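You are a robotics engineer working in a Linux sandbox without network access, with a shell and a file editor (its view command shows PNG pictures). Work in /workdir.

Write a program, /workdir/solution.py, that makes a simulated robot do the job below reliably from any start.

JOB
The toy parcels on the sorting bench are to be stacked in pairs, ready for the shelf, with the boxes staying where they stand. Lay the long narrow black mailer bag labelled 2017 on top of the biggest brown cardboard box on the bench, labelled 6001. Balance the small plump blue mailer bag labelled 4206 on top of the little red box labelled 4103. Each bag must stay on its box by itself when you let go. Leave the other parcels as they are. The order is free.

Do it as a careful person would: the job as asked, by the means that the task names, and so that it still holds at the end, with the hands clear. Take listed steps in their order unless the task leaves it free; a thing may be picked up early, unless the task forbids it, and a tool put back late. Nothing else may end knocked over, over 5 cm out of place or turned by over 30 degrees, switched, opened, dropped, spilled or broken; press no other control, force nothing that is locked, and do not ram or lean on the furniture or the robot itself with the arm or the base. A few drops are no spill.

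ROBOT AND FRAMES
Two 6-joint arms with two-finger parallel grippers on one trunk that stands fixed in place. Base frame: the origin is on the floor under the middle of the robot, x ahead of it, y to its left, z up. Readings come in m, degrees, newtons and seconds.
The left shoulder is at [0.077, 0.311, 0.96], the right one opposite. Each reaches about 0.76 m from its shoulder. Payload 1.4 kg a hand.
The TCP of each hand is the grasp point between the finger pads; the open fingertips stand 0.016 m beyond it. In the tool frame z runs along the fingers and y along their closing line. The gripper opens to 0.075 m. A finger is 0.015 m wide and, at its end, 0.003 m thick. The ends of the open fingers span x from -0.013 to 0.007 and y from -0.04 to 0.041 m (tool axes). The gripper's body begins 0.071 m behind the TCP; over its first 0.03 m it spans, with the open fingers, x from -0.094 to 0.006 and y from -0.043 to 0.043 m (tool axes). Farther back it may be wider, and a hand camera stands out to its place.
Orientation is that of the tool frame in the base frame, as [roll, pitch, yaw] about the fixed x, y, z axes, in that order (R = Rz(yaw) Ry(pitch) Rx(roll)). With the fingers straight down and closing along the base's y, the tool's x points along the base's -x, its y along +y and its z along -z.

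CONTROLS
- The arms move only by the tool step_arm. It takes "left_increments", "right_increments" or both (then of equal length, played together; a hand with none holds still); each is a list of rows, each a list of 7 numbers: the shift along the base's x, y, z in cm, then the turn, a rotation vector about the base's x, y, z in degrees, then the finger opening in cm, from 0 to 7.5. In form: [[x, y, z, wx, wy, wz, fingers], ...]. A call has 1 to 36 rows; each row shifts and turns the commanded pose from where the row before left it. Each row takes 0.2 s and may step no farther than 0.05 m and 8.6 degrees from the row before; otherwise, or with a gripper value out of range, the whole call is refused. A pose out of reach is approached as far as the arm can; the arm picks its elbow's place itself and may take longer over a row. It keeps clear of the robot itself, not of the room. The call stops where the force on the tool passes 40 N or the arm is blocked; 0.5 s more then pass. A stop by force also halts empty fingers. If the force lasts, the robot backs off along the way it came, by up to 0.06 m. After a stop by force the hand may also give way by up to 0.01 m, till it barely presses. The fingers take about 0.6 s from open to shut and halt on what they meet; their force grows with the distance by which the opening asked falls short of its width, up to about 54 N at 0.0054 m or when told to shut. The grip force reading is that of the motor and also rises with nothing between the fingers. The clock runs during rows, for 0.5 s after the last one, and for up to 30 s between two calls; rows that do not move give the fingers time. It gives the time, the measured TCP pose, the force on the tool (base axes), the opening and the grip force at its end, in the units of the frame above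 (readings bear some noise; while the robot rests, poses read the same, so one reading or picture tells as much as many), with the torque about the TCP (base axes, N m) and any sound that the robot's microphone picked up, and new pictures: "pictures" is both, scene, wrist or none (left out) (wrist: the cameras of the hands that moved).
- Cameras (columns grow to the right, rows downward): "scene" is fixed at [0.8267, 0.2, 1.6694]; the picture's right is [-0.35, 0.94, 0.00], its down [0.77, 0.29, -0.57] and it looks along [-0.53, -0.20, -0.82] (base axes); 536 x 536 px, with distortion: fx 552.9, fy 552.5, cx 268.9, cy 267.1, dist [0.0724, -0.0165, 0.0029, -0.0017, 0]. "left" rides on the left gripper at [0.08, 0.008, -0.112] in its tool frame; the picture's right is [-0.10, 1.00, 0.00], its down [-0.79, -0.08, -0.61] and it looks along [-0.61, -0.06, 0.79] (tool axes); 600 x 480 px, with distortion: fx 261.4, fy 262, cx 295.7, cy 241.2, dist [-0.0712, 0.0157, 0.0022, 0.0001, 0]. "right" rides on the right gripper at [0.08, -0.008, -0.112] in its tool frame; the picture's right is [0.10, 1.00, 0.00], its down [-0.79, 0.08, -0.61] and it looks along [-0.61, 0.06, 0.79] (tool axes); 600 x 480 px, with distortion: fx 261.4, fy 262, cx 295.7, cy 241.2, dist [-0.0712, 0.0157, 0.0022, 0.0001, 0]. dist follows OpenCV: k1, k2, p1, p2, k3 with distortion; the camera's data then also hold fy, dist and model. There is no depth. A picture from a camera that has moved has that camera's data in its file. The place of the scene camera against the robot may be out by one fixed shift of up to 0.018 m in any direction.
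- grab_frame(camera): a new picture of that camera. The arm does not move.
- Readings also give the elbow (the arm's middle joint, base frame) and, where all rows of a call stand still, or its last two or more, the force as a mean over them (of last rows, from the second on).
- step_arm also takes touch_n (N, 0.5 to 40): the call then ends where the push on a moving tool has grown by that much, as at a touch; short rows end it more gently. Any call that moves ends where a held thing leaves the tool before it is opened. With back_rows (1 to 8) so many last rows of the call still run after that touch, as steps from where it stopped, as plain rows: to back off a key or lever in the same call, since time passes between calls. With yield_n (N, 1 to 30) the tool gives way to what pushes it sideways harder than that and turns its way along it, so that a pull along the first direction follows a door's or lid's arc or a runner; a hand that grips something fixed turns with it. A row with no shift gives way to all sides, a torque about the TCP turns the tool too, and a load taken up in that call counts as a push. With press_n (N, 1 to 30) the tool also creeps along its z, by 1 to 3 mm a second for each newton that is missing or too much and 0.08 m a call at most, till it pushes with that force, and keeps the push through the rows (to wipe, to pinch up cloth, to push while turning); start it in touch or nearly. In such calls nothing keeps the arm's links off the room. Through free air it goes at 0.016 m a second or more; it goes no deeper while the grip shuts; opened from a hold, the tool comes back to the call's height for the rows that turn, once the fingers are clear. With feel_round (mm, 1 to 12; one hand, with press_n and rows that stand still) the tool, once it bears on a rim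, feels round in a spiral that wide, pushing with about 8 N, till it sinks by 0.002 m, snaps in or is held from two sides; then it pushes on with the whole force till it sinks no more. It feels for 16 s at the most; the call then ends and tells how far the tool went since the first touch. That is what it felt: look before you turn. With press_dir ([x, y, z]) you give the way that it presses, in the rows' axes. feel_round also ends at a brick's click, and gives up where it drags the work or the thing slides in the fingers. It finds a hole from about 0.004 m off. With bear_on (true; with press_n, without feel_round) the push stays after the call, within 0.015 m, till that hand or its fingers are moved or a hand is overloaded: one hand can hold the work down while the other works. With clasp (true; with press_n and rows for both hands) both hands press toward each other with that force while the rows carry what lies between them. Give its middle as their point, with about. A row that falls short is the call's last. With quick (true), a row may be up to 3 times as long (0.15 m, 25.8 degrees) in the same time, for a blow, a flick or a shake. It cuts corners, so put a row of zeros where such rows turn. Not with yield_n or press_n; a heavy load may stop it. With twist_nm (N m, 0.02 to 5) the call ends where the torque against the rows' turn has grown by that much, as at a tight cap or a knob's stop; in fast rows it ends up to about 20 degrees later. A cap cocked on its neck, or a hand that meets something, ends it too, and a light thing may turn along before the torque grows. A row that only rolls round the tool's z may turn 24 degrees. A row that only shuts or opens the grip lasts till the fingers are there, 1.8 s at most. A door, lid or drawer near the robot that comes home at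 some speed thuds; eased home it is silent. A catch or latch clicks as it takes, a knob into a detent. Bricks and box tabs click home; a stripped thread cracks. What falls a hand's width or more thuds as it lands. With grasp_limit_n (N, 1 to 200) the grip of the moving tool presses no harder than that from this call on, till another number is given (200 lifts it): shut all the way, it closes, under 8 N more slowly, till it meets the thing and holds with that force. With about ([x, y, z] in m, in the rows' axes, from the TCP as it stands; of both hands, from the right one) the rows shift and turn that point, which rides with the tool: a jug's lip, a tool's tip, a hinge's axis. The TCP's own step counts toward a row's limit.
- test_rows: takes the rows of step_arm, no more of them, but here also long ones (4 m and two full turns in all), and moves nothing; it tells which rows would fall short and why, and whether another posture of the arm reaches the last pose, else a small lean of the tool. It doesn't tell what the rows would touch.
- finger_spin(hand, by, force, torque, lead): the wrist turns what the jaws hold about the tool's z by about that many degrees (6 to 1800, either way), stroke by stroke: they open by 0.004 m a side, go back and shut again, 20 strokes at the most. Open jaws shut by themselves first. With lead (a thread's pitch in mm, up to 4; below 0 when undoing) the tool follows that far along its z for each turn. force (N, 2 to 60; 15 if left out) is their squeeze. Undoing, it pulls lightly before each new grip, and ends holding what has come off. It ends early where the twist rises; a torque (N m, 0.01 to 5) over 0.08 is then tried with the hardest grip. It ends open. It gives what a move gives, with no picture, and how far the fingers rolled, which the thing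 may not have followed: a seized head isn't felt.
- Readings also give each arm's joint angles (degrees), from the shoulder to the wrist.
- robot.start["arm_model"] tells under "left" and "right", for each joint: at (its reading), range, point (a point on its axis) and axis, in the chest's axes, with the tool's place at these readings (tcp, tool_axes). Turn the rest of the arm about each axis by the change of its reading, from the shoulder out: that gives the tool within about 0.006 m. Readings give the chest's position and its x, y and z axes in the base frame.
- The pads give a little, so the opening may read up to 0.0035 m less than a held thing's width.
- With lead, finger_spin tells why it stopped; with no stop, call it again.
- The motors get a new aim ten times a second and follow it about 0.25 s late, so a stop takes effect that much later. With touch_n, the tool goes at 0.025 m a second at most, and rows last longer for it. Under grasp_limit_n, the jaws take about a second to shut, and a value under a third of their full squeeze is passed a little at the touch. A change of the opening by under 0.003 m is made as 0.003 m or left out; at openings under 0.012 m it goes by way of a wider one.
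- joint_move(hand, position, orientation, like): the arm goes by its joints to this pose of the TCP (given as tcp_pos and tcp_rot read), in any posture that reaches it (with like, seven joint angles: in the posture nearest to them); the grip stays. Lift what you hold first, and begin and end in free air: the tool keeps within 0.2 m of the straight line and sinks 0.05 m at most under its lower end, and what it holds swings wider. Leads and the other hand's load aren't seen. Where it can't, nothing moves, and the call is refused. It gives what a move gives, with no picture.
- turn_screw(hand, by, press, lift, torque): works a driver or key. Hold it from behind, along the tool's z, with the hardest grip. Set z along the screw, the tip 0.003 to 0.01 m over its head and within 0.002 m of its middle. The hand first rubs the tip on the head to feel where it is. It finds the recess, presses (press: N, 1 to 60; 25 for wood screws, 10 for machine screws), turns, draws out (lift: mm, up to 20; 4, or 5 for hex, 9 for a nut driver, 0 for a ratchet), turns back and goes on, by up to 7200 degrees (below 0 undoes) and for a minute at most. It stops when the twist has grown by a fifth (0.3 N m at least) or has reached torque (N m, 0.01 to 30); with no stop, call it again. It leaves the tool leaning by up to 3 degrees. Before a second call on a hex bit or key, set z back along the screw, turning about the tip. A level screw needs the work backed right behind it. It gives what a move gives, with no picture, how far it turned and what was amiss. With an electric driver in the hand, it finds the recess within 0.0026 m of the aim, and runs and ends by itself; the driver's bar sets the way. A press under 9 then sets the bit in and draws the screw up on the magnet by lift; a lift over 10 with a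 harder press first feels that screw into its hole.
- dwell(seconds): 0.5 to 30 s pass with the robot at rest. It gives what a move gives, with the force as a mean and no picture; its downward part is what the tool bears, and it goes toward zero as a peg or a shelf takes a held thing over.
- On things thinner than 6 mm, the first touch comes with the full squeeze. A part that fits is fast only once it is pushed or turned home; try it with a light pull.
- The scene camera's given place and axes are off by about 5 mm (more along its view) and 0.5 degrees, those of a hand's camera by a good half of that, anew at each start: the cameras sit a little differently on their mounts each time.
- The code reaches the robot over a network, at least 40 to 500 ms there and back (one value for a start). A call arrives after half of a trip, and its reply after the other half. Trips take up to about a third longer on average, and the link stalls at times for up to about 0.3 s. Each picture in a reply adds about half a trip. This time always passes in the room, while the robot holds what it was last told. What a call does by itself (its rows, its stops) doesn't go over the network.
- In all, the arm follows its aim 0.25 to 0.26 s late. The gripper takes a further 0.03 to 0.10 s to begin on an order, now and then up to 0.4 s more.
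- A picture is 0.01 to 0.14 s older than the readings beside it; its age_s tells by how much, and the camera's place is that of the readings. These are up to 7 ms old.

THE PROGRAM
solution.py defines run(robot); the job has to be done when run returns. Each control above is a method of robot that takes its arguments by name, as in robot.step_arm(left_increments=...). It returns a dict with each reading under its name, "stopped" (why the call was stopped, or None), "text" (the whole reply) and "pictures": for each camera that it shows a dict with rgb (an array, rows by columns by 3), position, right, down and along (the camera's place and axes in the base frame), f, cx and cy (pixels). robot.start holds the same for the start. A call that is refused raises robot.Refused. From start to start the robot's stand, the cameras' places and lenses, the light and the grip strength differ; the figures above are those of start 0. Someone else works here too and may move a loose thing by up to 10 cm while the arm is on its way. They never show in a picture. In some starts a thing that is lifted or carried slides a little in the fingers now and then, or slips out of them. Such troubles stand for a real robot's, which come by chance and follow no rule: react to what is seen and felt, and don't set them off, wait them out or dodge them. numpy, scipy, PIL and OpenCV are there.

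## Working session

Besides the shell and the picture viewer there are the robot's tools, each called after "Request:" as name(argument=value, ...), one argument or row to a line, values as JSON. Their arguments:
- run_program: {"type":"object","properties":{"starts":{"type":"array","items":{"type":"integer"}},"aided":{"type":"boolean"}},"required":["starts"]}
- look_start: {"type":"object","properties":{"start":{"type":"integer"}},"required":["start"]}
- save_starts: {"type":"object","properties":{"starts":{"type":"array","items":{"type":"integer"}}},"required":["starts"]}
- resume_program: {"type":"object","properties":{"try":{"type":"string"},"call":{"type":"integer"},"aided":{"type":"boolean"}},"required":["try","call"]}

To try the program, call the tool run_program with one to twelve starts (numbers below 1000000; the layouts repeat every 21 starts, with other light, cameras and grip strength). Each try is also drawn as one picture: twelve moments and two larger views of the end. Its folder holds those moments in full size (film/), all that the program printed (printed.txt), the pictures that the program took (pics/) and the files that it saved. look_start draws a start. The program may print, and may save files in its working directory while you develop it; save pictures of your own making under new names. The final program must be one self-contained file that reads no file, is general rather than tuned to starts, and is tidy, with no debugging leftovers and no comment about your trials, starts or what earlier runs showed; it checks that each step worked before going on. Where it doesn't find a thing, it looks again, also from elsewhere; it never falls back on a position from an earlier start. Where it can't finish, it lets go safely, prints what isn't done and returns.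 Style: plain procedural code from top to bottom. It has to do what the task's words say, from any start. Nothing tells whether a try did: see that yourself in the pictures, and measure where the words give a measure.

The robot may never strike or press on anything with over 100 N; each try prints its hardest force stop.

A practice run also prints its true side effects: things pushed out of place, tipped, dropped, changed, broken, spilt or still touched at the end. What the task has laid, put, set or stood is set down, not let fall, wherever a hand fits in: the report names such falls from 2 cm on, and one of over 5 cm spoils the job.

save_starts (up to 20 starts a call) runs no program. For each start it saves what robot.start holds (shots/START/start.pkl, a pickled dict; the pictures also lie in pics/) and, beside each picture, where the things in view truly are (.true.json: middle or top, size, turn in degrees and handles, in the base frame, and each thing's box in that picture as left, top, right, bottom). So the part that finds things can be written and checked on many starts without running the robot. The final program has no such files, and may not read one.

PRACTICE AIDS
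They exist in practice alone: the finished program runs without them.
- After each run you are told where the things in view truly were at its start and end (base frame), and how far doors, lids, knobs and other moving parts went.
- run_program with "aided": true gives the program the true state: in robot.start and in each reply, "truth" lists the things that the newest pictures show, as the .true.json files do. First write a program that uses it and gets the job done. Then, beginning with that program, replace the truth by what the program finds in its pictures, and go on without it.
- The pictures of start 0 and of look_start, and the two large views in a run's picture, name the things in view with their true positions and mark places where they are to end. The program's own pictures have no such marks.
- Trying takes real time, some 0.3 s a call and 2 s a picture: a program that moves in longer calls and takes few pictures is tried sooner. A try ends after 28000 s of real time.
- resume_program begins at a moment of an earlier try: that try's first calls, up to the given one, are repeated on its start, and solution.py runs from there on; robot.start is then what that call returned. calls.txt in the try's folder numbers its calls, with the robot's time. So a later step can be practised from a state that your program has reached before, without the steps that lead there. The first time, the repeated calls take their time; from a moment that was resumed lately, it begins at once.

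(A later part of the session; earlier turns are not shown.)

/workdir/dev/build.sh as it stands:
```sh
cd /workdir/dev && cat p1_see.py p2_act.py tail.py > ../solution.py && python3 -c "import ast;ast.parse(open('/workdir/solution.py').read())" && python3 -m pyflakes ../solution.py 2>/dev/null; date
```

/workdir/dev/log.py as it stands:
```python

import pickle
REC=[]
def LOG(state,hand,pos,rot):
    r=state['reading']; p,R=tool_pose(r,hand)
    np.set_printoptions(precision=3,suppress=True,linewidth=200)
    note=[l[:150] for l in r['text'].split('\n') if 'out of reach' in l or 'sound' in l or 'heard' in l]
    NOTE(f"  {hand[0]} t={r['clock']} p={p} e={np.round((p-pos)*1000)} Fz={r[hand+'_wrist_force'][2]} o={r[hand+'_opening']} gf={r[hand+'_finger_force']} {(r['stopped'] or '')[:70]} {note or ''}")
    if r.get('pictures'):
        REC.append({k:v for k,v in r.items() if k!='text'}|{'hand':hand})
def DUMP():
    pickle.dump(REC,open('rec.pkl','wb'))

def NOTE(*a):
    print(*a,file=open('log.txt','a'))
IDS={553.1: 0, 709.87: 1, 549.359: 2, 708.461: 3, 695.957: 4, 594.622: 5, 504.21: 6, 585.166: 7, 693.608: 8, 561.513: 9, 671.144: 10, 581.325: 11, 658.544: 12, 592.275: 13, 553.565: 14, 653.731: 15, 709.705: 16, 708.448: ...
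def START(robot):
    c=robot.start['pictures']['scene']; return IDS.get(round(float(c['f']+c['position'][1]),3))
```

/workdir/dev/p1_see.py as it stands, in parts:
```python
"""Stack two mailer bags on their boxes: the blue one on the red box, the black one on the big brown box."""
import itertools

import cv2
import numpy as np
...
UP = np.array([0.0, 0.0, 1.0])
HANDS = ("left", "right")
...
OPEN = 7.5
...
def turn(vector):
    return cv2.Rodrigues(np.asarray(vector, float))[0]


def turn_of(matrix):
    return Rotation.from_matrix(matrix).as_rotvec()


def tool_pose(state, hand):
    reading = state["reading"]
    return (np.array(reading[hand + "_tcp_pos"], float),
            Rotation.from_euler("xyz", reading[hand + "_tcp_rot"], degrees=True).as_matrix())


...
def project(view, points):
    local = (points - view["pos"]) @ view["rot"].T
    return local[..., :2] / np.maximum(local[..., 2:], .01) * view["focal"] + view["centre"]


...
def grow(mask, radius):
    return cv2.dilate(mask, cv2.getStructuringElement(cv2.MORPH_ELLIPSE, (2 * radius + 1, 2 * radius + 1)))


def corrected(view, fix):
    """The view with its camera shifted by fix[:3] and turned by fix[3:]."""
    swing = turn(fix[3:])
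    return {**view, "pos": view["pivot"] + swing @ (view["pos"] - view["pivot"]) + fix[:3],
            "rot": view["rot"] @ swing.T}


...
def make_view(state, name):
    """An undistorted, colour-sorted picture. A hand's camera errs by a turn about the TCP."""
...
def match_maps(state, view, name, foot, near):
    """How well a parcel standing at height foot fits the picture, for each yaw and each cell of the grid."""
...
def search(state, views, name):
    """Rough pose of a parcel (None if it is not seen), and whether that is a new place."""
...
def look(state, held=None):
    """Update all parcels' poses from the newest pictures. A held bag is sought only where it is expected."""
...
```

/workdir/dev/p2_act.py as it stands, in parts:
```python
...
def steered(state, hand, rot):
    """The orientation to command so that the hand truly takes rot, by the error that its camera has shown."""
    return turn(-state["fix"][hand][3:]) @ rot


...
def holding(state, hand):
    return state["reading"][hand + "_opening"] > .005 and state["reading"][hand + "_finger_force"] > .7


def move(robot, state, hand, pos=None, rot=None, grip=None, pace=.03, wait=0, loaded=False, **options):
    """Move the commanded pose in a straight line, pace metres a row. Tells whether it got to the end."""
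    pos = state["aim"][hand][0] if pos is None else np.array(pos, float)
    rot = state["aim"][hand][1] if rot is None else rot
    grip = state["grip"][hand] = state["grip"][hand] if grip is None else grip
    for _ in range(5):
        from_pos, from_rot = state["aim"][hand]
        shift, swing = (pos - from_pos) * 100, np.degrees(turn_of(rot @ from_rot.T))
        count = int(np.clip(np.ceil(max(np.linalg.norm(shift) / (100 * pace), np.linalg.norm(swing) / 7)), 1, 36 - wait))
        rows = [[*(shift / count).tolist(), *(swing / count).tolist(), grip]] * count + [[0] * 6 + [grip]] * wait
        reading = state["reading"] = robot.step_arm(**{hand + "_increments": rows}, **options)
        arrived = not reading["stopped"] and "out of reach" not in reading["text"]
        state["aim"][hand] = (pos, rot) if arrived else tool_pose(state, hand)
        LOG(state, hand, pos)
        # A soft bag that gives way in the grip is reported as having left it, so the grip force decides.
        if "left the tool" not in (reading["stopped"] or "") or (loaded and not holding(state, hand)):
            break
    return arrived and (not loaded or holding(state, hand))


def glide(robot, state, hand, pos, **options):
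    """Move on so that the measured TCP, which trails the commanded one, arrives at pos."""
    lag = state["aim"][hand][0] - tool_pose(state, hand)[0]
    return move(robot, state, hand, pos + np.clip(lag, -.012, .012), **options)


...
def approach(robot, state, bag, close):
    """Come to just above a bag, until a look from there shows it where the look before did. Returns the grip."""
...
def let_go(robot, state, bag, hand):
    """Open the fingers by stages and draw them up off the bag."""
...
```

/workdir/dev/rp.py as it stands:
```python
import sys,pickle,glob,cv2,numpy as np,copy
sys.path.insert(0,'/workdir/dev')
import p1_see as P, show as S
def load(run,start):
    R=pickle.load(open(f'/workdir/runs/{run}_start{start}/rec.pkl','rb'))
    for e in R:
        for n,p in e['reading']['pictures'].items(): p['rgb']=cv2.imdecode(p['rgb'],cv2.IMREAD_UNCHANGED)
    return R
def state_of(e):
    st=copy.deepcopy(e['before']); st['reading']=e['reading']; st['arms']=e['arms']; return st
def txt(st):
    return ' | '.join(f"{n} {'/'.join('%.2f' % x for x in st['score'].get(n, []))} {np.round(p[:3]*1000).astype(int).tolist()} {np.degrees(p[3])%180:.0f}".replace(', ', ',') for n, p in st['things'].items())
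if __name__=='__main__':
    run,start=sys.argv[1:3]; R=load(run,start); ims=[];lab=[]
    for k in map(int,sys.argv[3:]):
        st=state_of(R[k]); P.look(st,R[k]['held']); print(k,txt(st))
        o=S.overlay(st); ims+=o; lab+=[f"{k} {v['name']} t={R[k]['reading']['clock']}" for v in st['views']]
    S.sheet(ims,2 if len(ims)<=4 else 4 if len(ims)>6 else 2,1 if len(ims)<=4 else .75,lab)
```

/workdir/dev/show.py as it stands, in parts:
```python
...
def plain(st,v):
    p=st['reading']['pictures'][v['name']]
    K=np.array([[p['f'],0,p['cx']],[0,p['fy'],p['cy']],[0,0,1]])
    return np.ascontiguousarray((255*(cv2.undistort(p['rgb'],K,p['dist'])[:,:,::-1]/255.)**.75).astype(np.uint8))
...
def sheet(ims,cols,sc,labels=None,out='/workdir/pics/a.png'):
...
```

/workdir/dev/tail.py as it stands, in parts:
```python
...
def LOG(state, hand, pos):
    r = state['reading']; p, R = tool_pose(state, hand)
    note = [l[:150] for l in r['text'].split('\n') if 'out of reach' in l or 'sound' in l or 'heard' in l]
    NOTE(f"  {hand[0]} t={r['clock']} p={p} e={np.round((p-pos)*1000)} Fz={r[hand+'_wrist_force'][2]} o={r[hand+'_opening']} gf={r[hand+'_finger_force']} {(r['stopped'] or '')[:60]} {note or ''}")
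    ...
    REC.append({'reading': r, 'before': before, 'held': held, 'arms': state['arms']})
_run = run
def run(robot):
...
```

View /workdir/pics/a.png

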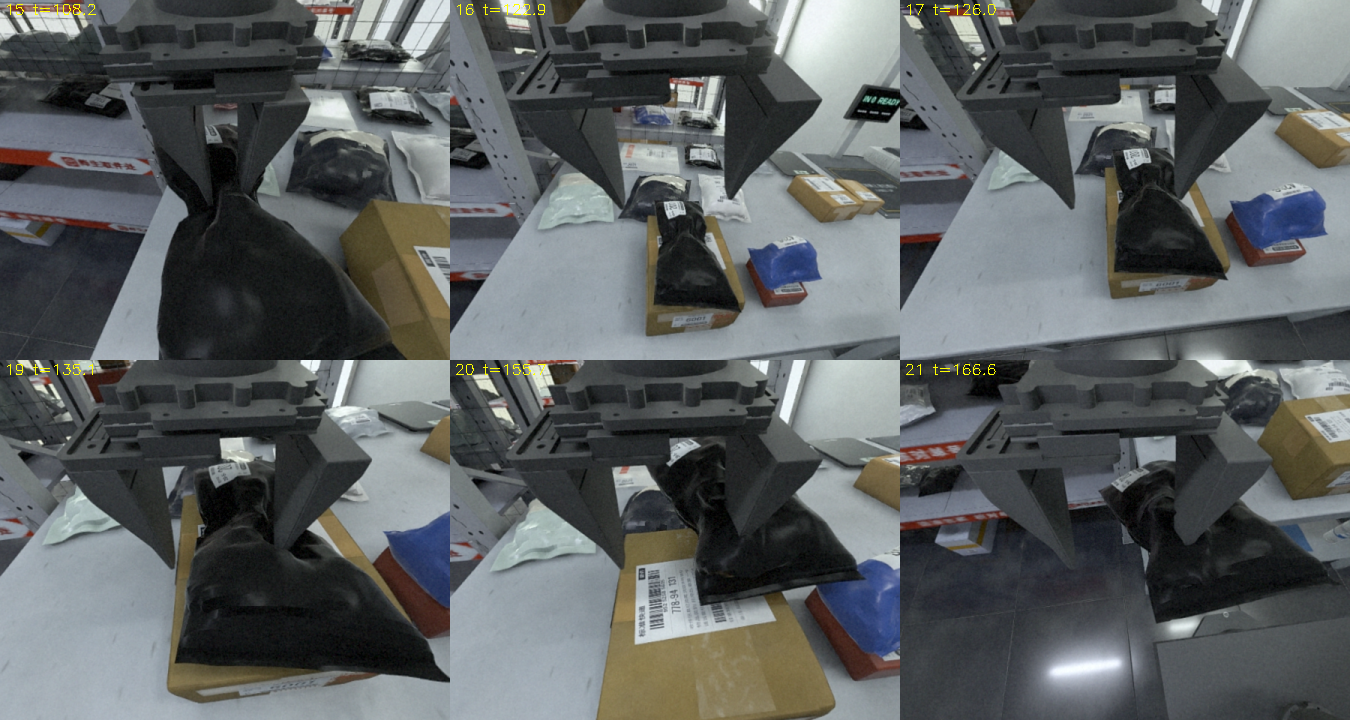

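```bash
cd /workdir/dev; f(){ grep -v 'slid' ../runs/$1/log.txt | awk '/^   way left/{n++} n==1' | sed 's/stopped in row/S/; s/(left hand)//; s/: the held thing left the tool;/L/; s/brown.*| black/black/' | cut -c1-130; echo; }; f 012_start16; f 012_start18; python3 - <<'EOF'
import rp,show as S,p1_see as P,numpy as np
ims=[];lab=[]
for s in ('16','18'):
    R=rp.load('012',s)
    ks=[k for k,e in enumerate(R) if 'left' in e['reading']['pictures'] and k>0][1:5]
    for k in ks:
        st=rp.state_of(R[k]); ims.append(S.plain(st,{'name':'left'})); lab.append(f"{s}/{k} t={R[k]['reading']['clock']}")
S.sheet(ims,4,.6,lab)
EOF
```

```text
   way left [ 2. 20.  0. 21.]
  l t=57.5 p=[0.466 0.229 0.848] e=[ 2. -1.  6.] Fz=2.8 o=0.075 gf=0.1  
  l t=59.5 p=[0.472 0.229 0.804] e=[10. -2. 24.] Fz=9.6 o=0.075 gf=0.0  
LOOK12  black 0.49/0.47 [469,233,787] 4 {'l': [-0.0, -5.0, -0.0]}
  l t=62.2 p=[0.474 0.228 0.806] e=[11. -2. 25.] Fz=2.0 o=0.0534 gf=2.1 S 1 L  
  l t=63.0 p=[0.476 0.228 0.801] e=[13. -3. 20.] Fz=9.4 o=0.0534 gf=1.2  
  l t=63.9 p=[0.477 0.229 0.8  ] e=[14. -2. 20.] Fz=9.5 o=0.0398 gf=4.7  
  l t=65.5 p=[0.48  0.223 0.802] e=[18. -8. 22.] Fz=2.3 o=0.0166 gf=9.2 S 2 L  
  l t=66.7 p=[0.479 0.223 0.799] e=[17. -8. 19.] Fz=5.9 o=0.0163 gf=8.0  
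  l t=67.7 p=[0.479 0.225 0.799] e=[17. -6. 19.] Fz=7.1 o=0.029 gf=0.0  
  l t=69.0 p=[0.48  0.226 0.799] e=[17. -5. 19.] Fz=7.6 o=0.0391 gf=0.2  
  l t=71.2 p=[0.474 0.226 0.821] e=[-5.  3. -4.] Fz=-0.6 o=0.0451 gf=0.0  
  l t=72.5 p=[0.477 0.226 0.847] e=[ -7.   5. -16.] Fz=-2.5 o=0.0552 gf=0.2  
  l t=73.8 p=[0.463 0.233 0.862] e=[-1.  0. -6.] Fz=-1.9 o=0.075 gf=0.1  
LOOK13  black 0.63/0.21 [459,261,779] 33 {'l': [-1.0, -1.0, -1.0]}
  l t=76.9 p=[0.435 0.249 0.935] e=[-3.  2. -0.] Fz=-1.3 o=0.075 gf=0.0  
LOOK14  black 0.80/0.79 [462,267,778] 31 {'l': [-1.0, -1.0, -0.0]}
  l t=79.7 p=[0.454 0.266 0.851] e=[-4.  1. -8.] Fz=-0.3 o=0.075 gf=0.0  
LOOK15  black 0.42/0.41 [462,267,781] 32 {'l': [3.0, -3.0, -1.0]}

   way left [362.  15.   0.  16.]
  l t=53.4 p=[0.466 0.229 0.842] e=[ 0. -1.  0.] Fz=0.1 o=0.0749 gf=0.2  
  l t=55.4 p=[0.471 0.228 0.808] e=[ 7. -2. 21.] Fz=9.1 o=0.0749 gf=0.1  
LOOK10  black 0.45/0.33 [465,230,783] 6 {'l': [2.0, -1.0, 0.0]}
  l t=57.8 p=[0.472 0.226 0.804] e=[ 8. -4. 18.] Fz=7.4 o=0.0534 gf=2.0  
  l t=59.1 p=[0.473 0.225 0.803] e=[ 8. -5. 16.] Fz=6.1 o=0.0398 gf=3.2  
  l t=60.9 p=[0.474 0.223 0.802] e=[ 9. -7. 16.] Fz=5.1 o=0.0183 gf=7.9  
  l t=62.7 p=[0.476 0.221 0.805] e=[12. -9. 19.] Fz=1.6 o=0.0293 gf=1.7  ["left hand out of reach, approached as far as the arm ca
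  l t=64.5 p=[0.477 0.221 0.805] e=[ 1.  1. -0.] Fz=1.1 o=0.0402 gf=0.0  
  l t=66.0 p=[0.466 0.227 0.805] e=[ -7.   3. -22.] Fz=-0.8 o=0.0452 gf=0.2  
  l t=67.8 p=[0.464 0.232 0.844] e=[-17.   9. -30.] Fz=-4.3 o=0.0554 gf=0.2  
  l t=69.3 p=[0.453 0.234 0.845] e=[ -8.   4. -19.] Fz=0.6 o=0.0749 gf=0.0  
LOOK11  black 0.41/-0.07 [469,261,778] 138 {'l': [1.0, 0.0, -0.0]}
  l t=73.2 p=[0.438 0.284 0.917] e=[-14.   7. -17.] Fz=-2.5 o=0.0749 gf=0.1  
LOOK12  black 0.40/0.36 [470,262,781] 140 {'l': [-0.0, -1.0, 0.0]}
  l t=76.4 p=[0.453 0.276 0.839] e=[-13.  11. -23.] Fz=0.3 o=0.0749 gf=0.1  
LOOK13  black 0.45/0.42 [469,265,784] 144 {'l': [-0.0, 1.0, -0.0]}
```

View /workdir/pics/a.png

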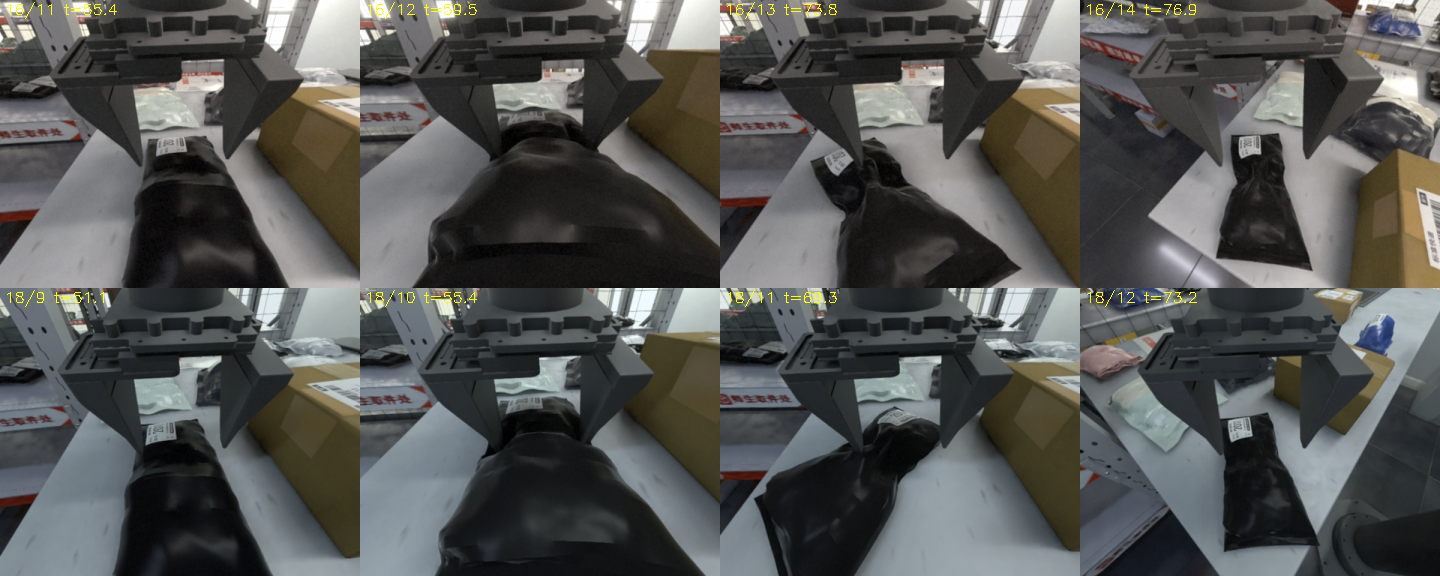

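```bash
cd /workdir/dev; grep -n "def START" -A8 log.py; grep -h "out of reach" ../runs/01[0-2]_start*/log.txt | sed 's/.*e=\(\[[^]]*\]\).*can: /\1 /' | cut -c1-170 | head -20; python3 - <<'EOF'
import rp,numpy as np
R=rp.load('012','20')
print(R[0]['arms']['left']['range'])
for k in (15,16,17,18,19): print(R[k]['reading']['left_joint angles'],R[k]['reading']['left_tcp_rot'])
EOF
```

```text
17:def START(robot):
18-    c=robot.start['pictures']['scene']; return IDS.get(round(float(c['f']+c['position'][1]),3))
[-43. -40.  31.] row 6 (row 6: joint 4 at its end (1 is at the shoulder); short by 0.003 m and 4.0 degrees)']
[-51. -24.  90.] row 4 (row 4: joint 4 at its end (1 is at the shoulder); short by 0.006 m and 7.0 degrees)']
[-2.  1. -7.] row 4 (row 4: the arm can't take that pose from this posture; short by 0.009 m and 0.0 degre"]
[-1.  0. -2.] row 5 (row 5: joint 4 at its end (1 is at the shoulder); short by 0.005 m and 0.0 degrees)']
[ -2.   1. -22.] row 2 (row 2: the arm can't take that pose from this posture; short by 0.006 m and 0.0 degre"]
[ -2.  -1. -14.] row 3 (row 3: the arm can't take that pose from this posture; short by 0.009 m and 0.0 degre"]
[ -5.   4. -25.] row 1 (row 1: the arm can't take that pose from this posture; short by 0.009 m and 1.0 degre"]
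[13.  1. 22.] row 1 (row 1: the arm can't take that pose from this posture; short by 0.0 m and 3.0 degrees"]
[12. -9. 19.] row 1 (row 1: the arm can't take that pose from this posture; short by 0.0 m and 3.0 degrees"]
[12.  1. 25.] row 1 (row 1: the arm can't take that pose from this posture; short by 0.0 m and 3.0 degrees"]
[ 39. -25. -10.] row 3 (row 3: joint 4 at its end (1 is at the shoulder); short by 0.009 m and 0.0 degrees)']
[-25.  40. -12.] row 7 (row 7: joint 4 at its end (1 is at the shoulder); short by 0.018 m and 0.0 degrees)']
[-3.  3. -4.] row 5 (row 5: joint 4 at its end (1 is at the shoulder); short by 0.004 m and 0.0 degrees)']
[ 6.  7. 22.] row 1 (row 1: the arm can't take that pose from this posture; short by 0.0 m and 3.0 degrees"]
[[-148.0, 173.0], [-88.0, 118.0], [0.0, 0.0], [2.0, 175.0], [-88.0, 88.0], [2.0, 178.0], [-118.0, 118.0]]
[4.1, 39.8, 0.0, 54.8, 76.4, 90.8, 14.8] [-178.4, 8.9, -169.1]
[31.5, 18.9, 0.0, 58.4, 85.5, 89.7, 29.3] [-171.1, 14.9, 178.9]
[30.5, 32.9, 0.0, 53.7, 84.6, 89.8, 28.9] [-175.5, 7.6, 178.7]
[30.8, 46.8, 0.0, 46.0, 79.3, 94.0, 28.2] [-179.7, 8.9, 177.7]
[31.8, 49.2, 0.0, 51.1, 72.7, 95.0, 29.4] [179.1, 8.6, 177.8]
```

```bash
cd /workdir/dev; python3 - <<'EOF'
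s=open('p2_act.py').read()
a=s.index('def move(robot'); b=s.index('def glide(robot')
s=s[:a]+'''def move(robot, state, hand, pos=None, rot=None, grip=None, pace=.03, wait=0, loaded=False, **options):
    """Move the commanded pose in a straight line, pace metres a row. Tells whether it got to the end."""
    pos = state["aim"][hand][0] if pos is None else np.array(pos, float)
    rot = state["aim"][hand][1] if rot is None else rot
    grip = state["grip"][hand] = state["grip"][hand] if grip is None else grip
    for _ in range(5):
        from_pos, from_rot = state["aim"][hand]
        shift, swing = pos - from_pos, turn_of(rot @ from_rot.T)
        count = int(np.clip(np.ceil(max(np.linalg.norm(shift) / pace, np.linalg.norm(swing) / .12)), 1, 36 - wait))
        rows = [(np.r_[100 * shift, np.degrees(swing)] / count).tolist() + [grip]] * count + [[0] * 6 + [grip]] * wait
        reading = state["reading"] = robot.step_arm(**{hand + "_increments": rows}, **options)
        short = re.search(r"out of reach.*?row (\\d+)", reading["text"])
        done = min(int(short[1]) / count, 1) if short else 1
        state["aim"][hand] = from_pos + done * shift, turn(done * swing) @ from_rot
        if reading["stopped"]:
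            state["aim"][hand] = tool_pose(state, hand)
        LOG(state, hand, pos)
        # A soft bag that gives way in the grip is reported as having left it, so the grip force decides.
        if "left the tool" not in (reading["stopped"] or "") or (loaded and not holding(state, hand)):
            break
    return done == 1 and not reading["stopped"] and (not loaded or holding(state, hand))


'''+s[b:]
open('p2_act.py','w').write(s)
s=open('p1_see.py').read()
s=s.replace('import itertools\n','import itertools\nimport re\n')
open('p1_see.py','w').write(s)
EOF
cat > e8.py <<'EOF'

def bagat(state,p):
    T=[t for t in state['reading']['truth'] if t['name']=='mailer bag' and np.linalg.norm(np.array(t['centre'][:2])-p[:2])<.13]
    return np.array(min(T,key=lambda t:np.linalg.norm(np.array(t['centre'][:2])-p[:2]))['centre']) if T else np.zeros(3)
def hooked(robot,state,wait=0):
    move(robot,state,'left',wait=wait,pictures='wrist')
    c=bagat(state,tool_pose(state,'left')[0]); return c[2]>.806,c
def raw(robot,state,rows,**k):
    state['reading']=robot.step_arm(left_increments=rows,**k)
def run(robot):
    state = {"reading": robot.start, "arms": robot.start["arm_model"], "grip": dict.fromkeys(HANDS, OPEN),
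             "fix": dict.fromkeys(("scene", *HANDS), np.zeros(6)), "scene prior": (np.zeros(6), [.012] * 3 + [.01] * 3),
             "things": {}, "home": {}, "set down": set()}
    state["aim"] = {hand: tool_pose(state, hand) for hand in HANDS}
    look(state); hand='left'; bag='black'; out=''
    rng=np.random.default_rng(int(robot.start['pictures']['scene']['f']*1000))
    for k in range(5):
        way=approach(robot,state,bag,k>0)
        if way is None or way['hand']!='left': break
        off=(0,.03,-.03,.025,-.025)[k]; w=1.3
        way['pos']=way['pos']+way['rot'][:,1]*off*[1,1,0]
        move(robot,state,hand,way['pos']+UP*.055,steered(state,hand,way['rot']),pace=.02)
        glide(robot,state,hand,way['pos'],pace=.012,wait=1)
        for g in (5.5,4): move(robot,state,hand,grip=g)
        move(robot,state,hand,grip=w,wait=2)
        p,R=tool_pose(state,hand)
        let_go(robot,state,bag,hand)
        h,c=hooked(robot,state); out+=f" k{k}:{c[2]*1000:.0f}"
        if not h: continue
        g=state['grip'][hand]; up=state['aim'][hand][0].copy(); R0=state['aim'][hand][1].copy()
        for m in rng.permutation(['wait','jerk','twist','roll','jaws','back']):
            if m=='wait': move(robot,state,hand,wait=30)
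            if m=='jerk':
                move(robot,state,hand,up-UP*.035,pace=.012)
                raw(robot,state,([[0,0,7,0,0,0,g],[0,0,0,0,0,0,g],[0,0,-7,0,0,0,g],[0,0,0,0,0,0,g]])*3,quick=True)
                move(robot,state,hand,up,pace=.012)
            if m=='twist':
                move(robot,state,hand,up-UP*.045,pace=.012)
                raw(robot,state,[[0,0,0,0,0,s*20,g] for s in (1,0,-1,-1,0,1,1,0,-1,-1,0,1)],quick=True)
                move(robot,state,hand,up,pace=.012)
            if m=='roll':
                move(robot,state,hand,up-UP*.03,pace=.012)
                for s in (25,-25,0): move(robot,state,hand,rot=turn(R0[:,0]*np.radians(s))@R0)
                move(robot,state,hand,up,pace=.012)
            if m=='jaws':
                move(robot,state,hand,up-UP*.035,pace=.012)
                for gg in (7.5,4,7.5,g): move(robot,state,hand,grip=gg,wait=2)
                move(robot,state,hand,up,pace=.012)
            if m=='back':
                move(robot,state,hand,up-UP*.05,pace=.012)
                for s in (25,-20,0): move(robot,state,hand,rot=turn(R0[:,1]*np.radians(-s))@R0)
                move(robot,state,hand,up,pace=.012)
            h,c=hooked(robot,state); out+=f" {m}{'' if h else '=FREE'}"
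            if not h: break
        if h: break
    print(out)
EOF
python3 - <<'EOF'
t=open('/workdir/dev/tail.py').read(); t=t[:t.index('_run = run')]
open('/workdir/dev/tail0.py','w').write(t)
EOF
cat p1_see.py p2_act.py tail0.py e8.py > ../solution.py
```

```text
(no output)
```

Request:
run_program(
  starts=[0,2,3,5,6,8,16,18],
  aided=true,
)

```text
start 0: the program ran to its end; ended at 112 s after 66 calls; force stops 0; side effects: none; picture: runs/013_start0/film.png
truly, at the start (base frame, m): mailer bag middle [0.416, 0.276, 0.805], turned 0.0 degrees; parcel box middle [0.42, 0.08, 0.827], turned -90.0 degrees; mailer bag middle [0.41, -0.27, 0.821], turned -90.0 degrees; parcel box middle [0.4, -0.11, 0.801], turned -90.0 degrees
truly, at the end (base frame, m): mailer bag middle [0.41, 0.373, 0.796]; parcel box middle [0.42, 0.08, 0.827], turned -90.0 degrees; mailer bag middle [0.41, -0.27, 0.821], turned -90.0 degrees; parcel box middle [0.4, -0.11, 0.801], turned -90.0 degrees; mailer bag middle [0.665, 0.332, 0.801], turned -90.0 degrees; mailer bag middle [0.661, 0.116, 0.809], turned -90.0 degrees; parcel box middle [0.65, -0.425, 0.815], turned -84.0 degrees
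 k0:797 k1:797 k2:796 k3:796 k4:796

start 2: the program ran to its end; ended at 109 s after 70 calls; force stops 0; side effects: none; picture: runs/013_start2/film.png
truly, at the start (base frame, m): mailer bag middle [0.466, 0.226, 0.805], turned 0.0 degrees; parcel box middle [0.47, 0.03, 0.827], turned -90.0 degrees; mailer bag middle [0.46, -0.32, 0.821], turned -90.0 degrees; parcel box middle [0.45, -0.16, 0.801], turned -90.0 degrees
truly, at the end (base frame, m): mailer bag middle [0.5, 0.205, 0.796]; parcel box middle [0.47, 0.03, 0.827], turned -90.0 degrees; mailer bag middle [0.46, -0.32, 0.821], turned -90.0 degrees; parcel box middle [0.45, -0.16, 0.801], turned -90.0 degrees; mailer bag middle [0.715, 0.282, 0.801], turned -90.0 degrees; mailer bag middle [0.711, 0.066, 0.809], turned -90.0 degrees; mailer bag middle [0.732, -0.139, 0.807], turned -90.0 degrees
 k0:797 k1:796 k2:844 jerk twist=FREE k3:796 k4:796

start 3: the program ran to its end; ended at 91 s after 61 calls; force stops 1, the hardest at 40 N; side effects: none; picture: runs/013_start3/film.png
truly, at the start (base frame, m): mailer bag middle [0.416, 0.276, 0.805], turned 0.0 degrees; parcel box middle [0.42, 0.08, 0.827], turned -90.0 degrees; mailer bag middle [0.41, -0.27, 0.821], turned -90.0 degrees; parcel box middle [0.4, -0.11, 0.801], turned -90.0 degrees; mailer bag middle [0.682, -0.089, 0.807], turned -90.0 degrees
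truly, at the end (base frame, m): mailer bag middle [0.417, 0.259, 0.796]; parcel box middle [0.42, 0.08, 0.827], turned -90.0 degrees; mailer bag middle [0.41, -0.27, 0.821], turned -90.0 degrees; parcel box middle [0.4, -0.11, 0.801], turned -90.0 degrees; mailer bag middle [0.665, 0.332, 0.801], turned -90.0 degrees; mailer bag middle [0.661, 0.116, 0.809], turned -90.0 degrees; mailer bag middle [0.682, -0.089, 0.807], turned -90.0 degrees; parcel box middle [0.65, -0.425, 0.815], turned -84.0 degrees
 k0:796 k1:796 k2:796 k3:796 k4:796

start 5: the program ran to its end; ended at 92 s after 60 calls; force stops 0; side effects: none; picture: runs/013_start5/film.png
truly, at the start (base frame, m): mailer bag middle [0.466, 0.226, 0.805], turned 0.0 degrees; parcel box middle [0.47, 0.03, 0.827], turned -90.0 degrees; mailer bag middle [0.46, -0.32, 0.821], turned -90.0 degrees; parcel box middle [0.45, -0.16, 0.801], turned -90.0 degrees
truly, at the end (base frame, m): mailer bag middle [0.485, 0.218, 0.796]; parcel box middle [0.47, 0.03, 0.827], turned -90.0 degrees; mailer bag middle [0.46, -0.32, 0.821], turned -90.0 degrees; parcel box middle [0.45, -0.16, 0.801], turned -90.0 degrees; mailer bag middle [0.715, 0.282, 0.801], turned -90.0 degrees; mailer bag middle [0.711, 0.066, 0.809], turned -90.0 degrees; mailer bag middle [0.732, -0.139, 0.807], turned -90.0 degrees
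 k0:797 k1:796 k2:796 k3:796 k4:796

start 6: the program ran to its end; ended at 123 s after 68 calls; force stops 0; side effects: none; picture: runs/013_start6/film.png
truly, at the start (base frame, m): mailer bag middle [0.416, 0.276, 0.805], turned 0.0 degrees; parcel box middle [0.42, 0.08, 0.827], turned -90.0 degrees; mailer bag middle [0.41, -0.27, 0.821], turned -90.0 degrees; parcel box middle [0.4, -0.11, 0.801], turned -90.0 degrees
truly, at the end (base frame, m): mailer bag middle [0.406, 0.299, 0.796]; parcel box middle [0.42, 0.08, 0.827], turned -90.0 degrees; mailer bag middle [0.41, -0.27, 0.821], turned -90.0 degrees; parcel box middle [0.4, -0.11, 0.801], turned -90.0 degrees; mailer bag middle [0.665, 0.332, 0.801], turned -90.0 degrees; mailer bag middle [0.661, 0.116, 0.809], turned -90.0 degrees; mailer bag middle [0.682, -0.089, 0.807], turned -90.0 degrees; parcel box middle [0.65, -0.425, 0.815], turned -84.0 degrees
 k0:796 k1:796 k2:842 jaws=FREE k3:796 k4:796

start 8: the program ran to its end; ended at 97 s after 61 calls; force stops 0; side effects: none; picture: runs/013_start8/film.png
truly, at the start (base frame, m): mailer bag middle [0.466, 0.226, 0.805], turned 0.0 degrees; parcel box middle [0.47, 0.03, 0.827], turned -90.0 degrees; mailer bag middle [0.46, -0.32, 0.821], turned -90.0 degrees; parcel box middle [0.45, -0.16, 0.801], turned -90.0 degrees
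truly, at the end (base frame, m): mailer bag middle [0.484, 0.195, 0.796]; parcel box middle [0.471, 0.029, 0.827], turned -90.0 degrees; mailer bag middle [0.46, -0.32, 0.821], turned -90.0 degrees; parcel box middle [0.45, -0.16, 0.801], turned -90.0 degrees; mailer bag middle [0.711, 0.066, 0.809], turned -90.0 degrees; mailer bag middle [0.715, 0.282, 0.801], turned -90.0 degrees; mailer bag middle [0.732, -0.139, 0.807], turned -90.0 degrees
 k0:798 k1:797 k2:796 k3:796 k4:796

start 16: the program ran to its end; ended at 128 s after 73 calls; force stops 0; side effects: none; picture: runs/013_start16/film.png
truly, at the start (base frame, m): mailer bag middle [0.466, 0.226, 0.805], turned 0.0 degrees; parcel box middle [0.47, 0.03, 0.827], turned -90.0 degrees; mailer bag middle [0.46, -0.32, 0.821], turned -90.0 degrees; parcel box middle [0.45, -0.16, 0.801], turned -90.0 degrees
truly, at the end (base frame, m): mailer bag middle [0.498, 0.198, 0.796]; parcel box middle [0.47, 0.03, 0.827], turned -90.0 degrees; mailer bag middle [0.46, -0.32, 0.821], turned -90.0 degrees; parcel box middle [0.45, -0.16, 0.801], turned -90.0 degrees; mailer bag middle [0.711, 0.066, 0.809], turned -90.0 degrees; mailer bag middle [0.715, 0.282, 0.801], turned -90.0 degrees; mailer bag middle [0.732, -0.139, 0.807], turned -90.0 degrees
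 k0:846 jerk=FREE k1:797 k2:796 k3:825 wait=FREE k4:796

start 18: the program ran to its end; ended at 124 s after 70 calls; force stops 0; side effects: none; picture: runs/013_start18/film.png
truly, at the start (base frame, m): mailer bag middle [0.466, 0.226, 0.805], turned 0.0 degrees; parcel box middle [0.47, 0.03, 0.827], turned -90.0 degrees; mailer bag middle [0.46, -0.32, 0.821], turned -90.0 degrees; parcel box middle [0.45, -0.16, 0.801], turned -90.0 degrees
truly, at the end (base frame, m): mailer bag middle [0.466, 0.183, 0.796]; parcel box middle [0.471, 0.016, 0.827], turned -88.0 degrees; mailer bag middle [0.46, -0.32, 0.821], turned -90.0 degrees; parcel box middle [0.45, -0.16, 0.801], turned -90.0 degrees; mailer bag middle [0.711, 0.066, 0.809], turned -90.0 degrees; mailer bag middle [0.715, 0.282, 0.801], turned -90.0 degrees; mailer bag middle [0.732, -0.139, 0.807], turned -90.0 degrees
 k0:796 k1:796 k2:824 jerk=FREE k3:796 k4:796
```

```bash
cd /workdir/dev; cat > e9.py <<'EOF'

DATA=[]
def bagat(state,p):
    T=[t for t in state['reading']['truth'] if t['name']=='mailer bag' and np.linalg.norm(np.array(t['centre'][:2])-p[:2])<.15]
    return np.array(min(T,key=lambda t:np.linalg.norm(np.array(t['centre'][:2])-p[:2]))['centre']) if T else np.zeros(3)
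def record(state,tag,left):
    import copy
    r = {k: v for k, v in state['reading'].items() if k != 'text'}
    r['pictures'] = {n: {**p, 'rgb': cv2.imencode('.png', p['rgb'])[1]} for n, p in r['pictures'].items()}
    c=bagat(state,left)
    DATA.append({'reading': r, 'before': copy.deepcopy({k: state[k] for k in ('things', 'home', 'fix', 'scene prior')}), 'held':None,'arms': state['arms'],'tag':tag,'c':c,'left':left})
    return c
def run(robot):
    state = {"reading": robot.start, "arms": robot.start["arm_model"], "grip": dict.fromkeys(HANDS, OPEN),
             "fix": dict.fromkeys(("scene", *HANDS), np.zeros(6)), "scene prior": (np.zeros(6), [.012] * 3 + [.01] * 3),
             "things": {}, "home": {}, "set down": set()}
    state["aim"] = {hand: tool_pose(state, hand) for hand in HANDS}
    look(state); hand='left'; bag='black'; out=''
    for k in range(5):
        way=approach(robot,state,bag,False)
        if way is None or way['hand']!='left': break
        off=(0,-.025,.025,-.015,.015)[k]; w=(1.2,.6)[k%2]
        way['pos']=way['pos']+way['rot'][:,1]*off*[1,1,0]
        move(robot,state,hand,way['pos']+UP*.055,steered(state,hand,way['rot']),pace=.02)
        glide(robot,state,hand,way['pos'],pace=.012,wait=1)
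        for g in (5.5,4): move(robot,state,hand,grip=g)
        move(robot,state,hand,grip=w,wait=2)
        p,R=tool_pose(state,hand)
        let_go(robot,state,bag,hand)
        move(robot,state,hand,pictures='both'); c1=record(state,1,p)
        up=state['aim'][hand][0].copy()
        move(robot,state,hand,up+UP*.03,pace=.012,pictures='both'); c2=record(state,2,p)
        move(robot,state,hand,up+UP*.03+R[:,1]*.03*[1,1,0],pace=.012,pictures='both'); c3=record(state,3,p)
        out+=f" k{k}:{c1[2]*1000:.0f},{c2[2]*1000:.0f},{c3[2]*1000:.0f}"
        h=c3[2]>.806; R0=state['aim'][hand][1].copy()
        for n in range(4):
            if not h: break
            move(robot,state,hand,up-UP*.04,pace=.012)
            for s,g in ((20,7.5),(-20,4),(20,7.5),(0,5.5)): move(robot,state,hand,rot=turn(UP*np.radians(s))@R0,grip=g)
            move(robot,state,hand,up+UP*.03,pace=.012,pictures='both'); c=record(state,4,p); h=c[2]>.806
            out+=' stuck' if h else ' FREE'
        if h: break
        state['things'].pop(bag); look(state)
    pickle.dump(DATA,open('rec.pkl','wb'))
    print(out)
EOF
cat p1_see.py p2_act.py tail0.py e9.py > ../solution.py
```

```text
(no output)
```

Request:
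run_program(
  starts=[0,1,2,3,4,5,16,18],
  aided=true,
)

```text
start 0: the program ran to its end; ended at 134 s after 76 calls; force stops 0; side effects: none; picture: runs/014_start0/film.png
truly, at the start (base frame, m): mailer bag middle [0.416, 0.276, 0.805], turned 0.0 degrees; parcel box middle [0.42, 0.08, 0.827], turned -90.0 degrees; mailer bag middle [0.41, -0.27, 0.821], turned -90.0 degrees; parcel box middle [0.4, -0.11, 0.801], turned -90.0 degrees
truly, at the end (base frame, m): mailer bag middle [0.414, 0.271, 0.796]; parcel box middle [0.42, 0.08, 0.827], turned -90.0 degrees; mailer bag middle [0.41, -0.27, 0.821], turned -90.0 degrees; parcel box middle [0.4, -0.11, 0.801], turned -90.0 degrees; mailer bag middle [0.665, 0.332, 0.801], turned -90.0 degrees; mailer bag middle [0.661, 0.116, 0.809], turned -90.0 degrees; parcel box middle [0.65, -0.425, 0.815], turned -84.0 degrees
 k0:797,797,797 k1:796,796,796 k2:796,796,796 k3:796,796,796 k4:796,796,796

start 1: the program ran to its end; ended at 132 s after 77 calls; force stops 0; side effects: none; picture: runs/014_start1/film.png
truly, at the start (base frame, m): mailer bag middle [0.516, 0.226, 0.805], turned 0.0 degrees; parcel box middle [0.52, 0.03, 0.827], turned -90.0 degrees; mailer bag middle [0.51, -0.32, 0.821], turned -90.0 degrees; parcel box middle [0.5, -0.16, 0.801], turned -90.0 degrees
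truly, at the end (base frame, m): mailer bag middle [0.571, 0.242, 0.797]; parcel box middle [0.52, 0.03, 0.827], turned -90.0 degrees; mailer bag middle [0.51, -0.32, 0.821], turned -90.0 degrees; parcel box middle [0.5, -0.16, 0.801], turned -90.0 degrees; mailer bag middle [0.765, 0.282, 0.801], turned -90.0 degrees; mailer bag middle [0.761, 0.066, 0.809], turned -90.0 degrees; mailer bag middle [0.782, -0.139, 0.807], turned -90.0 degrees
 k0:796,796,796 k1:796,796,796 k2:797,797,797 k3:796,796,796 k4:797,797,797

start 2: the program ran to its end; ended at 140 s after 83 calls; force stops 0; side effects: none; picture: runs/014_start2/film.png
truly, at the start (base frame, m): mailer bag middle [0.466, 0.226, 0.805], turned 0.0 degrees; parcel box middle [0.47, 0.03, 0.827], turned -90.0 degrees; mailer bag middle [0.46, -0.32, 0.821], turned -90.0 degrees; parcel box middle [0.45, -0.16, 0.801], turned -90.0 degrees
truly, at the end (base frame, m): mailer bag middle [0.514, 0.243, 0.796]; parcel box middle [0.47, 0.03, 0.827], turned -90.0 degrees; mailer bag middle [0.46, -0.32, 0.821], turned -90.0 degrees; parcel box middle [0.45, -0.16, 0.801], turned -90.0 degrees; mailer bag middle [0.715, 0.282, 0.801], turned -90.0 degrees; mailer bag middle [0.711, 0.066, 0.809], turned -90.0 degrees
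 k0:845,869,870 FREE k1:796,796,796 k2:797,797,797 k3:797,797,797 k4:796,796,796

start 3: the program ran to its end; ended at 129 s after 77 calls; force stops 0; side effects: none; picture: runs/014_start3/film.png
truly, at the start (base frame, m): mailer bag middle [0.416, 0.276, 0.805], turned 0.0 degrees; parcel box middle [0.42, 0.08, 0.827], turned -90.0 degrees; mailer bag middle [0.41, -0.27, 0.821], turned -90.0 degrees; parcel box middle [0.4, -0.11, 0.801], turned -90.0 degrees; mailer bag middle [0.682, -0.089, 0.807], turned -90.0 degrees
truly, at the end (base frame, m): mailer bag middle [0.404, 0.218, 0.796]; parcel box middle [0.421, 0.067, 0.827], turned -90.0 degrees; mailer bag middle [0.41, -0.27, 0.821], turned -90.0 degrees; parcel box middle [0.4, -0.11, 0.801], turned -90.0 degrees; mailer bag middle [0.665, 0.332, 0.801], turned -90.0 degrees; mailer bag middle [0.661, 0.116, 0.809], turned -90.0 degrees; mailer bag middle [0.682, -0.089, 0.807], turned -90.0 degrees; parcel box middle [0.65, -0.425, 0.815], turned -84.0 degrees
 k0:806,797,796 k1:797,797,797 k2:797,797,797 k3:796,796,796 k4:796,796,796

start 4: the program ran to its end; ended at 147 s after 72 calls; force stops 0; side effects: none; picture: runs/014_start4/film.png
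truly, at the start (base frame, m): mailer bag middle [0.516, 0.226, 0.805], turned 0.0 degrees; parcel box middle [0.52, 0.03, 0.827], turned -90.0 degrees; mailer bag middle [0.51, -0.32, 0.821], turned -90.0 degrees; parcel box middle [0.5, -0.16, 0.801], turned -90.0 degrees
truly, at the end (base frame, m): mailer bag middle [0.541, 0.212, 0.796]; parcel box middle [0.52, 0.03, 0.827], turned -90.0 degrees; mailer bag middle [0.51, -0.32, 0.821], turned -90.0 degrees; parcel box middle [0.5, -0.16, 0.801], turned -90.0 degrees; mailer bag middle [0.765, 0.282, 0.801], turned -90.0 degrees; mailer bag middle [0.761, 0.066, 0.809], turned -90.0 degrees
 k0:796,796,796 k1:796,796,796 k2:796,796,796 k3:796,796,796 k4:796,796,796

start 5: the program ran to its end; ended at 140 s after 81 calls; force stops 0; side effects: none; picture: runs/014_start5/film.png
truly, at the start (base frame, m): mailer bag middle [0.466, 0.226, 0.805], turned 0.0 degrees; parcel box middle [0.47, 0.03, 0.827], turned -90.0 degrees; mailer bag middle [0.46, -0.32, 0.821], turned -90.0 degrees; parcel box middle [0.45, -0.16, 0.801], turned -90.0 degrees
truly, at the end (base frame, m): mailer bag middle [0.514, 0.274, 0.797]; parcel box middle [0.47, 0.03, 0.827], turned -90.0 degrees; mailer bag middle [0.46, -0.32, 0.821], turned -90.0 degrees; parcel box middle [0.45, -0.16, 0.801], turned -90.0 degrees; mailer bag middle [0.715, 0.282, 0.801], turned -90.0 degrees; mailer bag middle [0.711, 0.066, 0.809], turned -90.0 degrees
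 k0:828,855,873 FREE k1:797,797,797 k2:796,796,796 k3:797,797,797 k4:797,797,797

start 16: the program ran to its end; ended at 135 s after 76 calls; force stops 0; side effects: none; picture: runs/014_start16/film.png
truly, at the start (base frame, m): mailer bag middle [0.466, 0.226, 0.805], turned 0.0 degrees; parcel box middle [0.47, 0.03, 0.827], turned -90.0 degrees; mailer bag middle [0.46, -0.32, 0.821], turned -90.0 degrees; parcel box middle [0.45, -0.16, 0.801], turned -90.0 degrees
truly, at the end (base frame, m): mailer bag middle [0.48, 0.208, 0.796]; parcel box middle [0.47, 0.03, 0.827], turned -90.0 degrees; mailer bag middle [0.46, -0.32, 0.821], turned -90.0 degrees; parcel box middle [0.45, -0.16, 0.801], turned -90.0 degrees; mailer bag middle [0.715, 0.282, 0.801], turned -90.0 degrees; mailer bag middle [0.711, 0.066, 0.809], turned -90.0 degrees
 k0:797,797,797 k1:796,796,796 k2:797,797,797 k3:796,796,796 k4:796,796,796

start 18: the program ran to its end; ended at 179 s after 84 calls; force stops 0; side effects: none; picture: runs/014_start18/film.png
truly, at the start (base frame, m): mailer bag middle [0.466, 0.226, 0.805], turned 0.0 degrees; parcel box middle [0.47, 0.03, 0.827], turned -90.0 degrees; mailer bag middle [0.46, -0.32, 0.821], turned -90.0 degrees; parcel box middle [0.45, -0.16, 0.801], turned -90.0 degrees
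truly, at the end (base frame, m): mailer bag middle [0.486, 0.224, 0.796]; parcel box middle [0.47, 0.03, 0.827], turned -90.0 degrees; mailer bag middle [0.46, -0.32, 0.821], turned -90.0 degrees; parcel box middle [0.45, -0.16, 0.801], turned -90.0 degrees; mailer bag middle [0.715, 0.282, 0.801], turned -90.0 degrees; mailer bag middle [0.711, 0.066, 0.809], turned -90.0 degrees
 k0:797,797,797 k1:796,796,796 k2:796,796,796 k3:796,796,796 k4:796,796,796
```

```bash
cd /workdir/dev; cat > t6.py <<'EOF'
import rp,show as S,p1_see as P,numpy as np,cv2,sys
from multiprocessing import Pool
def one(s):
    R=rp.load('014',s); out=[]
    for k,e in enumerate(R):
        st=rp.state_of(e); tcp,rot=P.tool_pose(st,'left')
        views=[P.make_view(st,n) for n in e['reading']['pictures']]
        aimed=[P.corrected(v,st['fix'][v['name']]) for v in views]
        near=np.linalg.norm(P.GRID-tcp[:2],axis=2)<.06
        sc=[]
        for foot,m in ((tcp[2]-.035,near),(P.BENCH_Z,np.linalg.norm(P.GRID-tcp[:2],axis=2)<.1)):
            M=np.array([P.match_maps(st,v,'black',foot,tcp) for v in aimed])
            tot=sum(.8*np.array([P.grow(l,3) for l in f])+.2*f for f in M)
            sc.append(tot[:,m].max())
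        v=[v for v in views if v['name']=='left'][0]
        disc=np.zeros(v['seen'].shape,np.uint8); c=P.project(v,tcp+rot[:,2]*.03); cv2.circle(disc,tuple(c.round().astype(int).tolist()),170,1,-1)
        m=v['masks']['black']&(disc>0)
        iou=(m&prev).sum()/max((m|prev).sum(),1) if e['tag'] in(2,3) else 0
        prev=m
        out.append((s,k,e['tag'],e['c'][2],sc[0],sc[1],iou))
    return out
A=sum(Pool(4).map(one,[0,1,2,3,4,5,16,18]),[])
for tag in (1,2,3,4):
    F=np.array([a[3:] for a in A if a[2]==tag and a[3]<.8]); 
    print(tag,'free n',len(F),'up-down',np.percentile(F[:,1]-F[:,2],[0,50,90,100]).round(2),'down min',F[:,2].min().round(2),'iou',np.percentile(F[:,3],[0,50,90,100]).round(2))
    for a in A:
        if a[2]==tag and a[3]>=.8: print('   hooked',a[:2],np.round(a[3:],3))
EOF
nproc; python3 t6.py
```

```text
2
1 free n 37 up-down [-0.61 -0.37 -0.25 -0.22] down min 0.37 iou [0. 0. 0. 0.]
   hooked (2, 0) [0.845 0.767 0.333 0.   ]
   hooked (3, 0) [0.806 0.227 0.327 0.   ]
   hooked (5, 0) [0.828 0.596 0.388 0.   ]
2 free n 38 up-down [-0.8  -0.49 -0.37 -0.31] down min 0.33 iou [0.53 0.65 0.74 0.75]
   hooked (2, 1) [0.869 0.601 0.165 0.674]
   hooked (5, 1) [0.855 0.675 0.202 0.956]
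3 free n 38 up-down [-0.78 -0.52 -0.38 -0.28] down min 0.29 iou [0.3  0.48 0.52 0.55]
   hooked (2, 2) [0.87  0.617 0.171 0.861]
   hooked (5, 2) [0.873 0.485 0.122 0.894]
4 free n 2 up-down [-0.71 -0.7  -0.69 -0.69] down min 1.0 iou [0. 0. 0. 0.]
```

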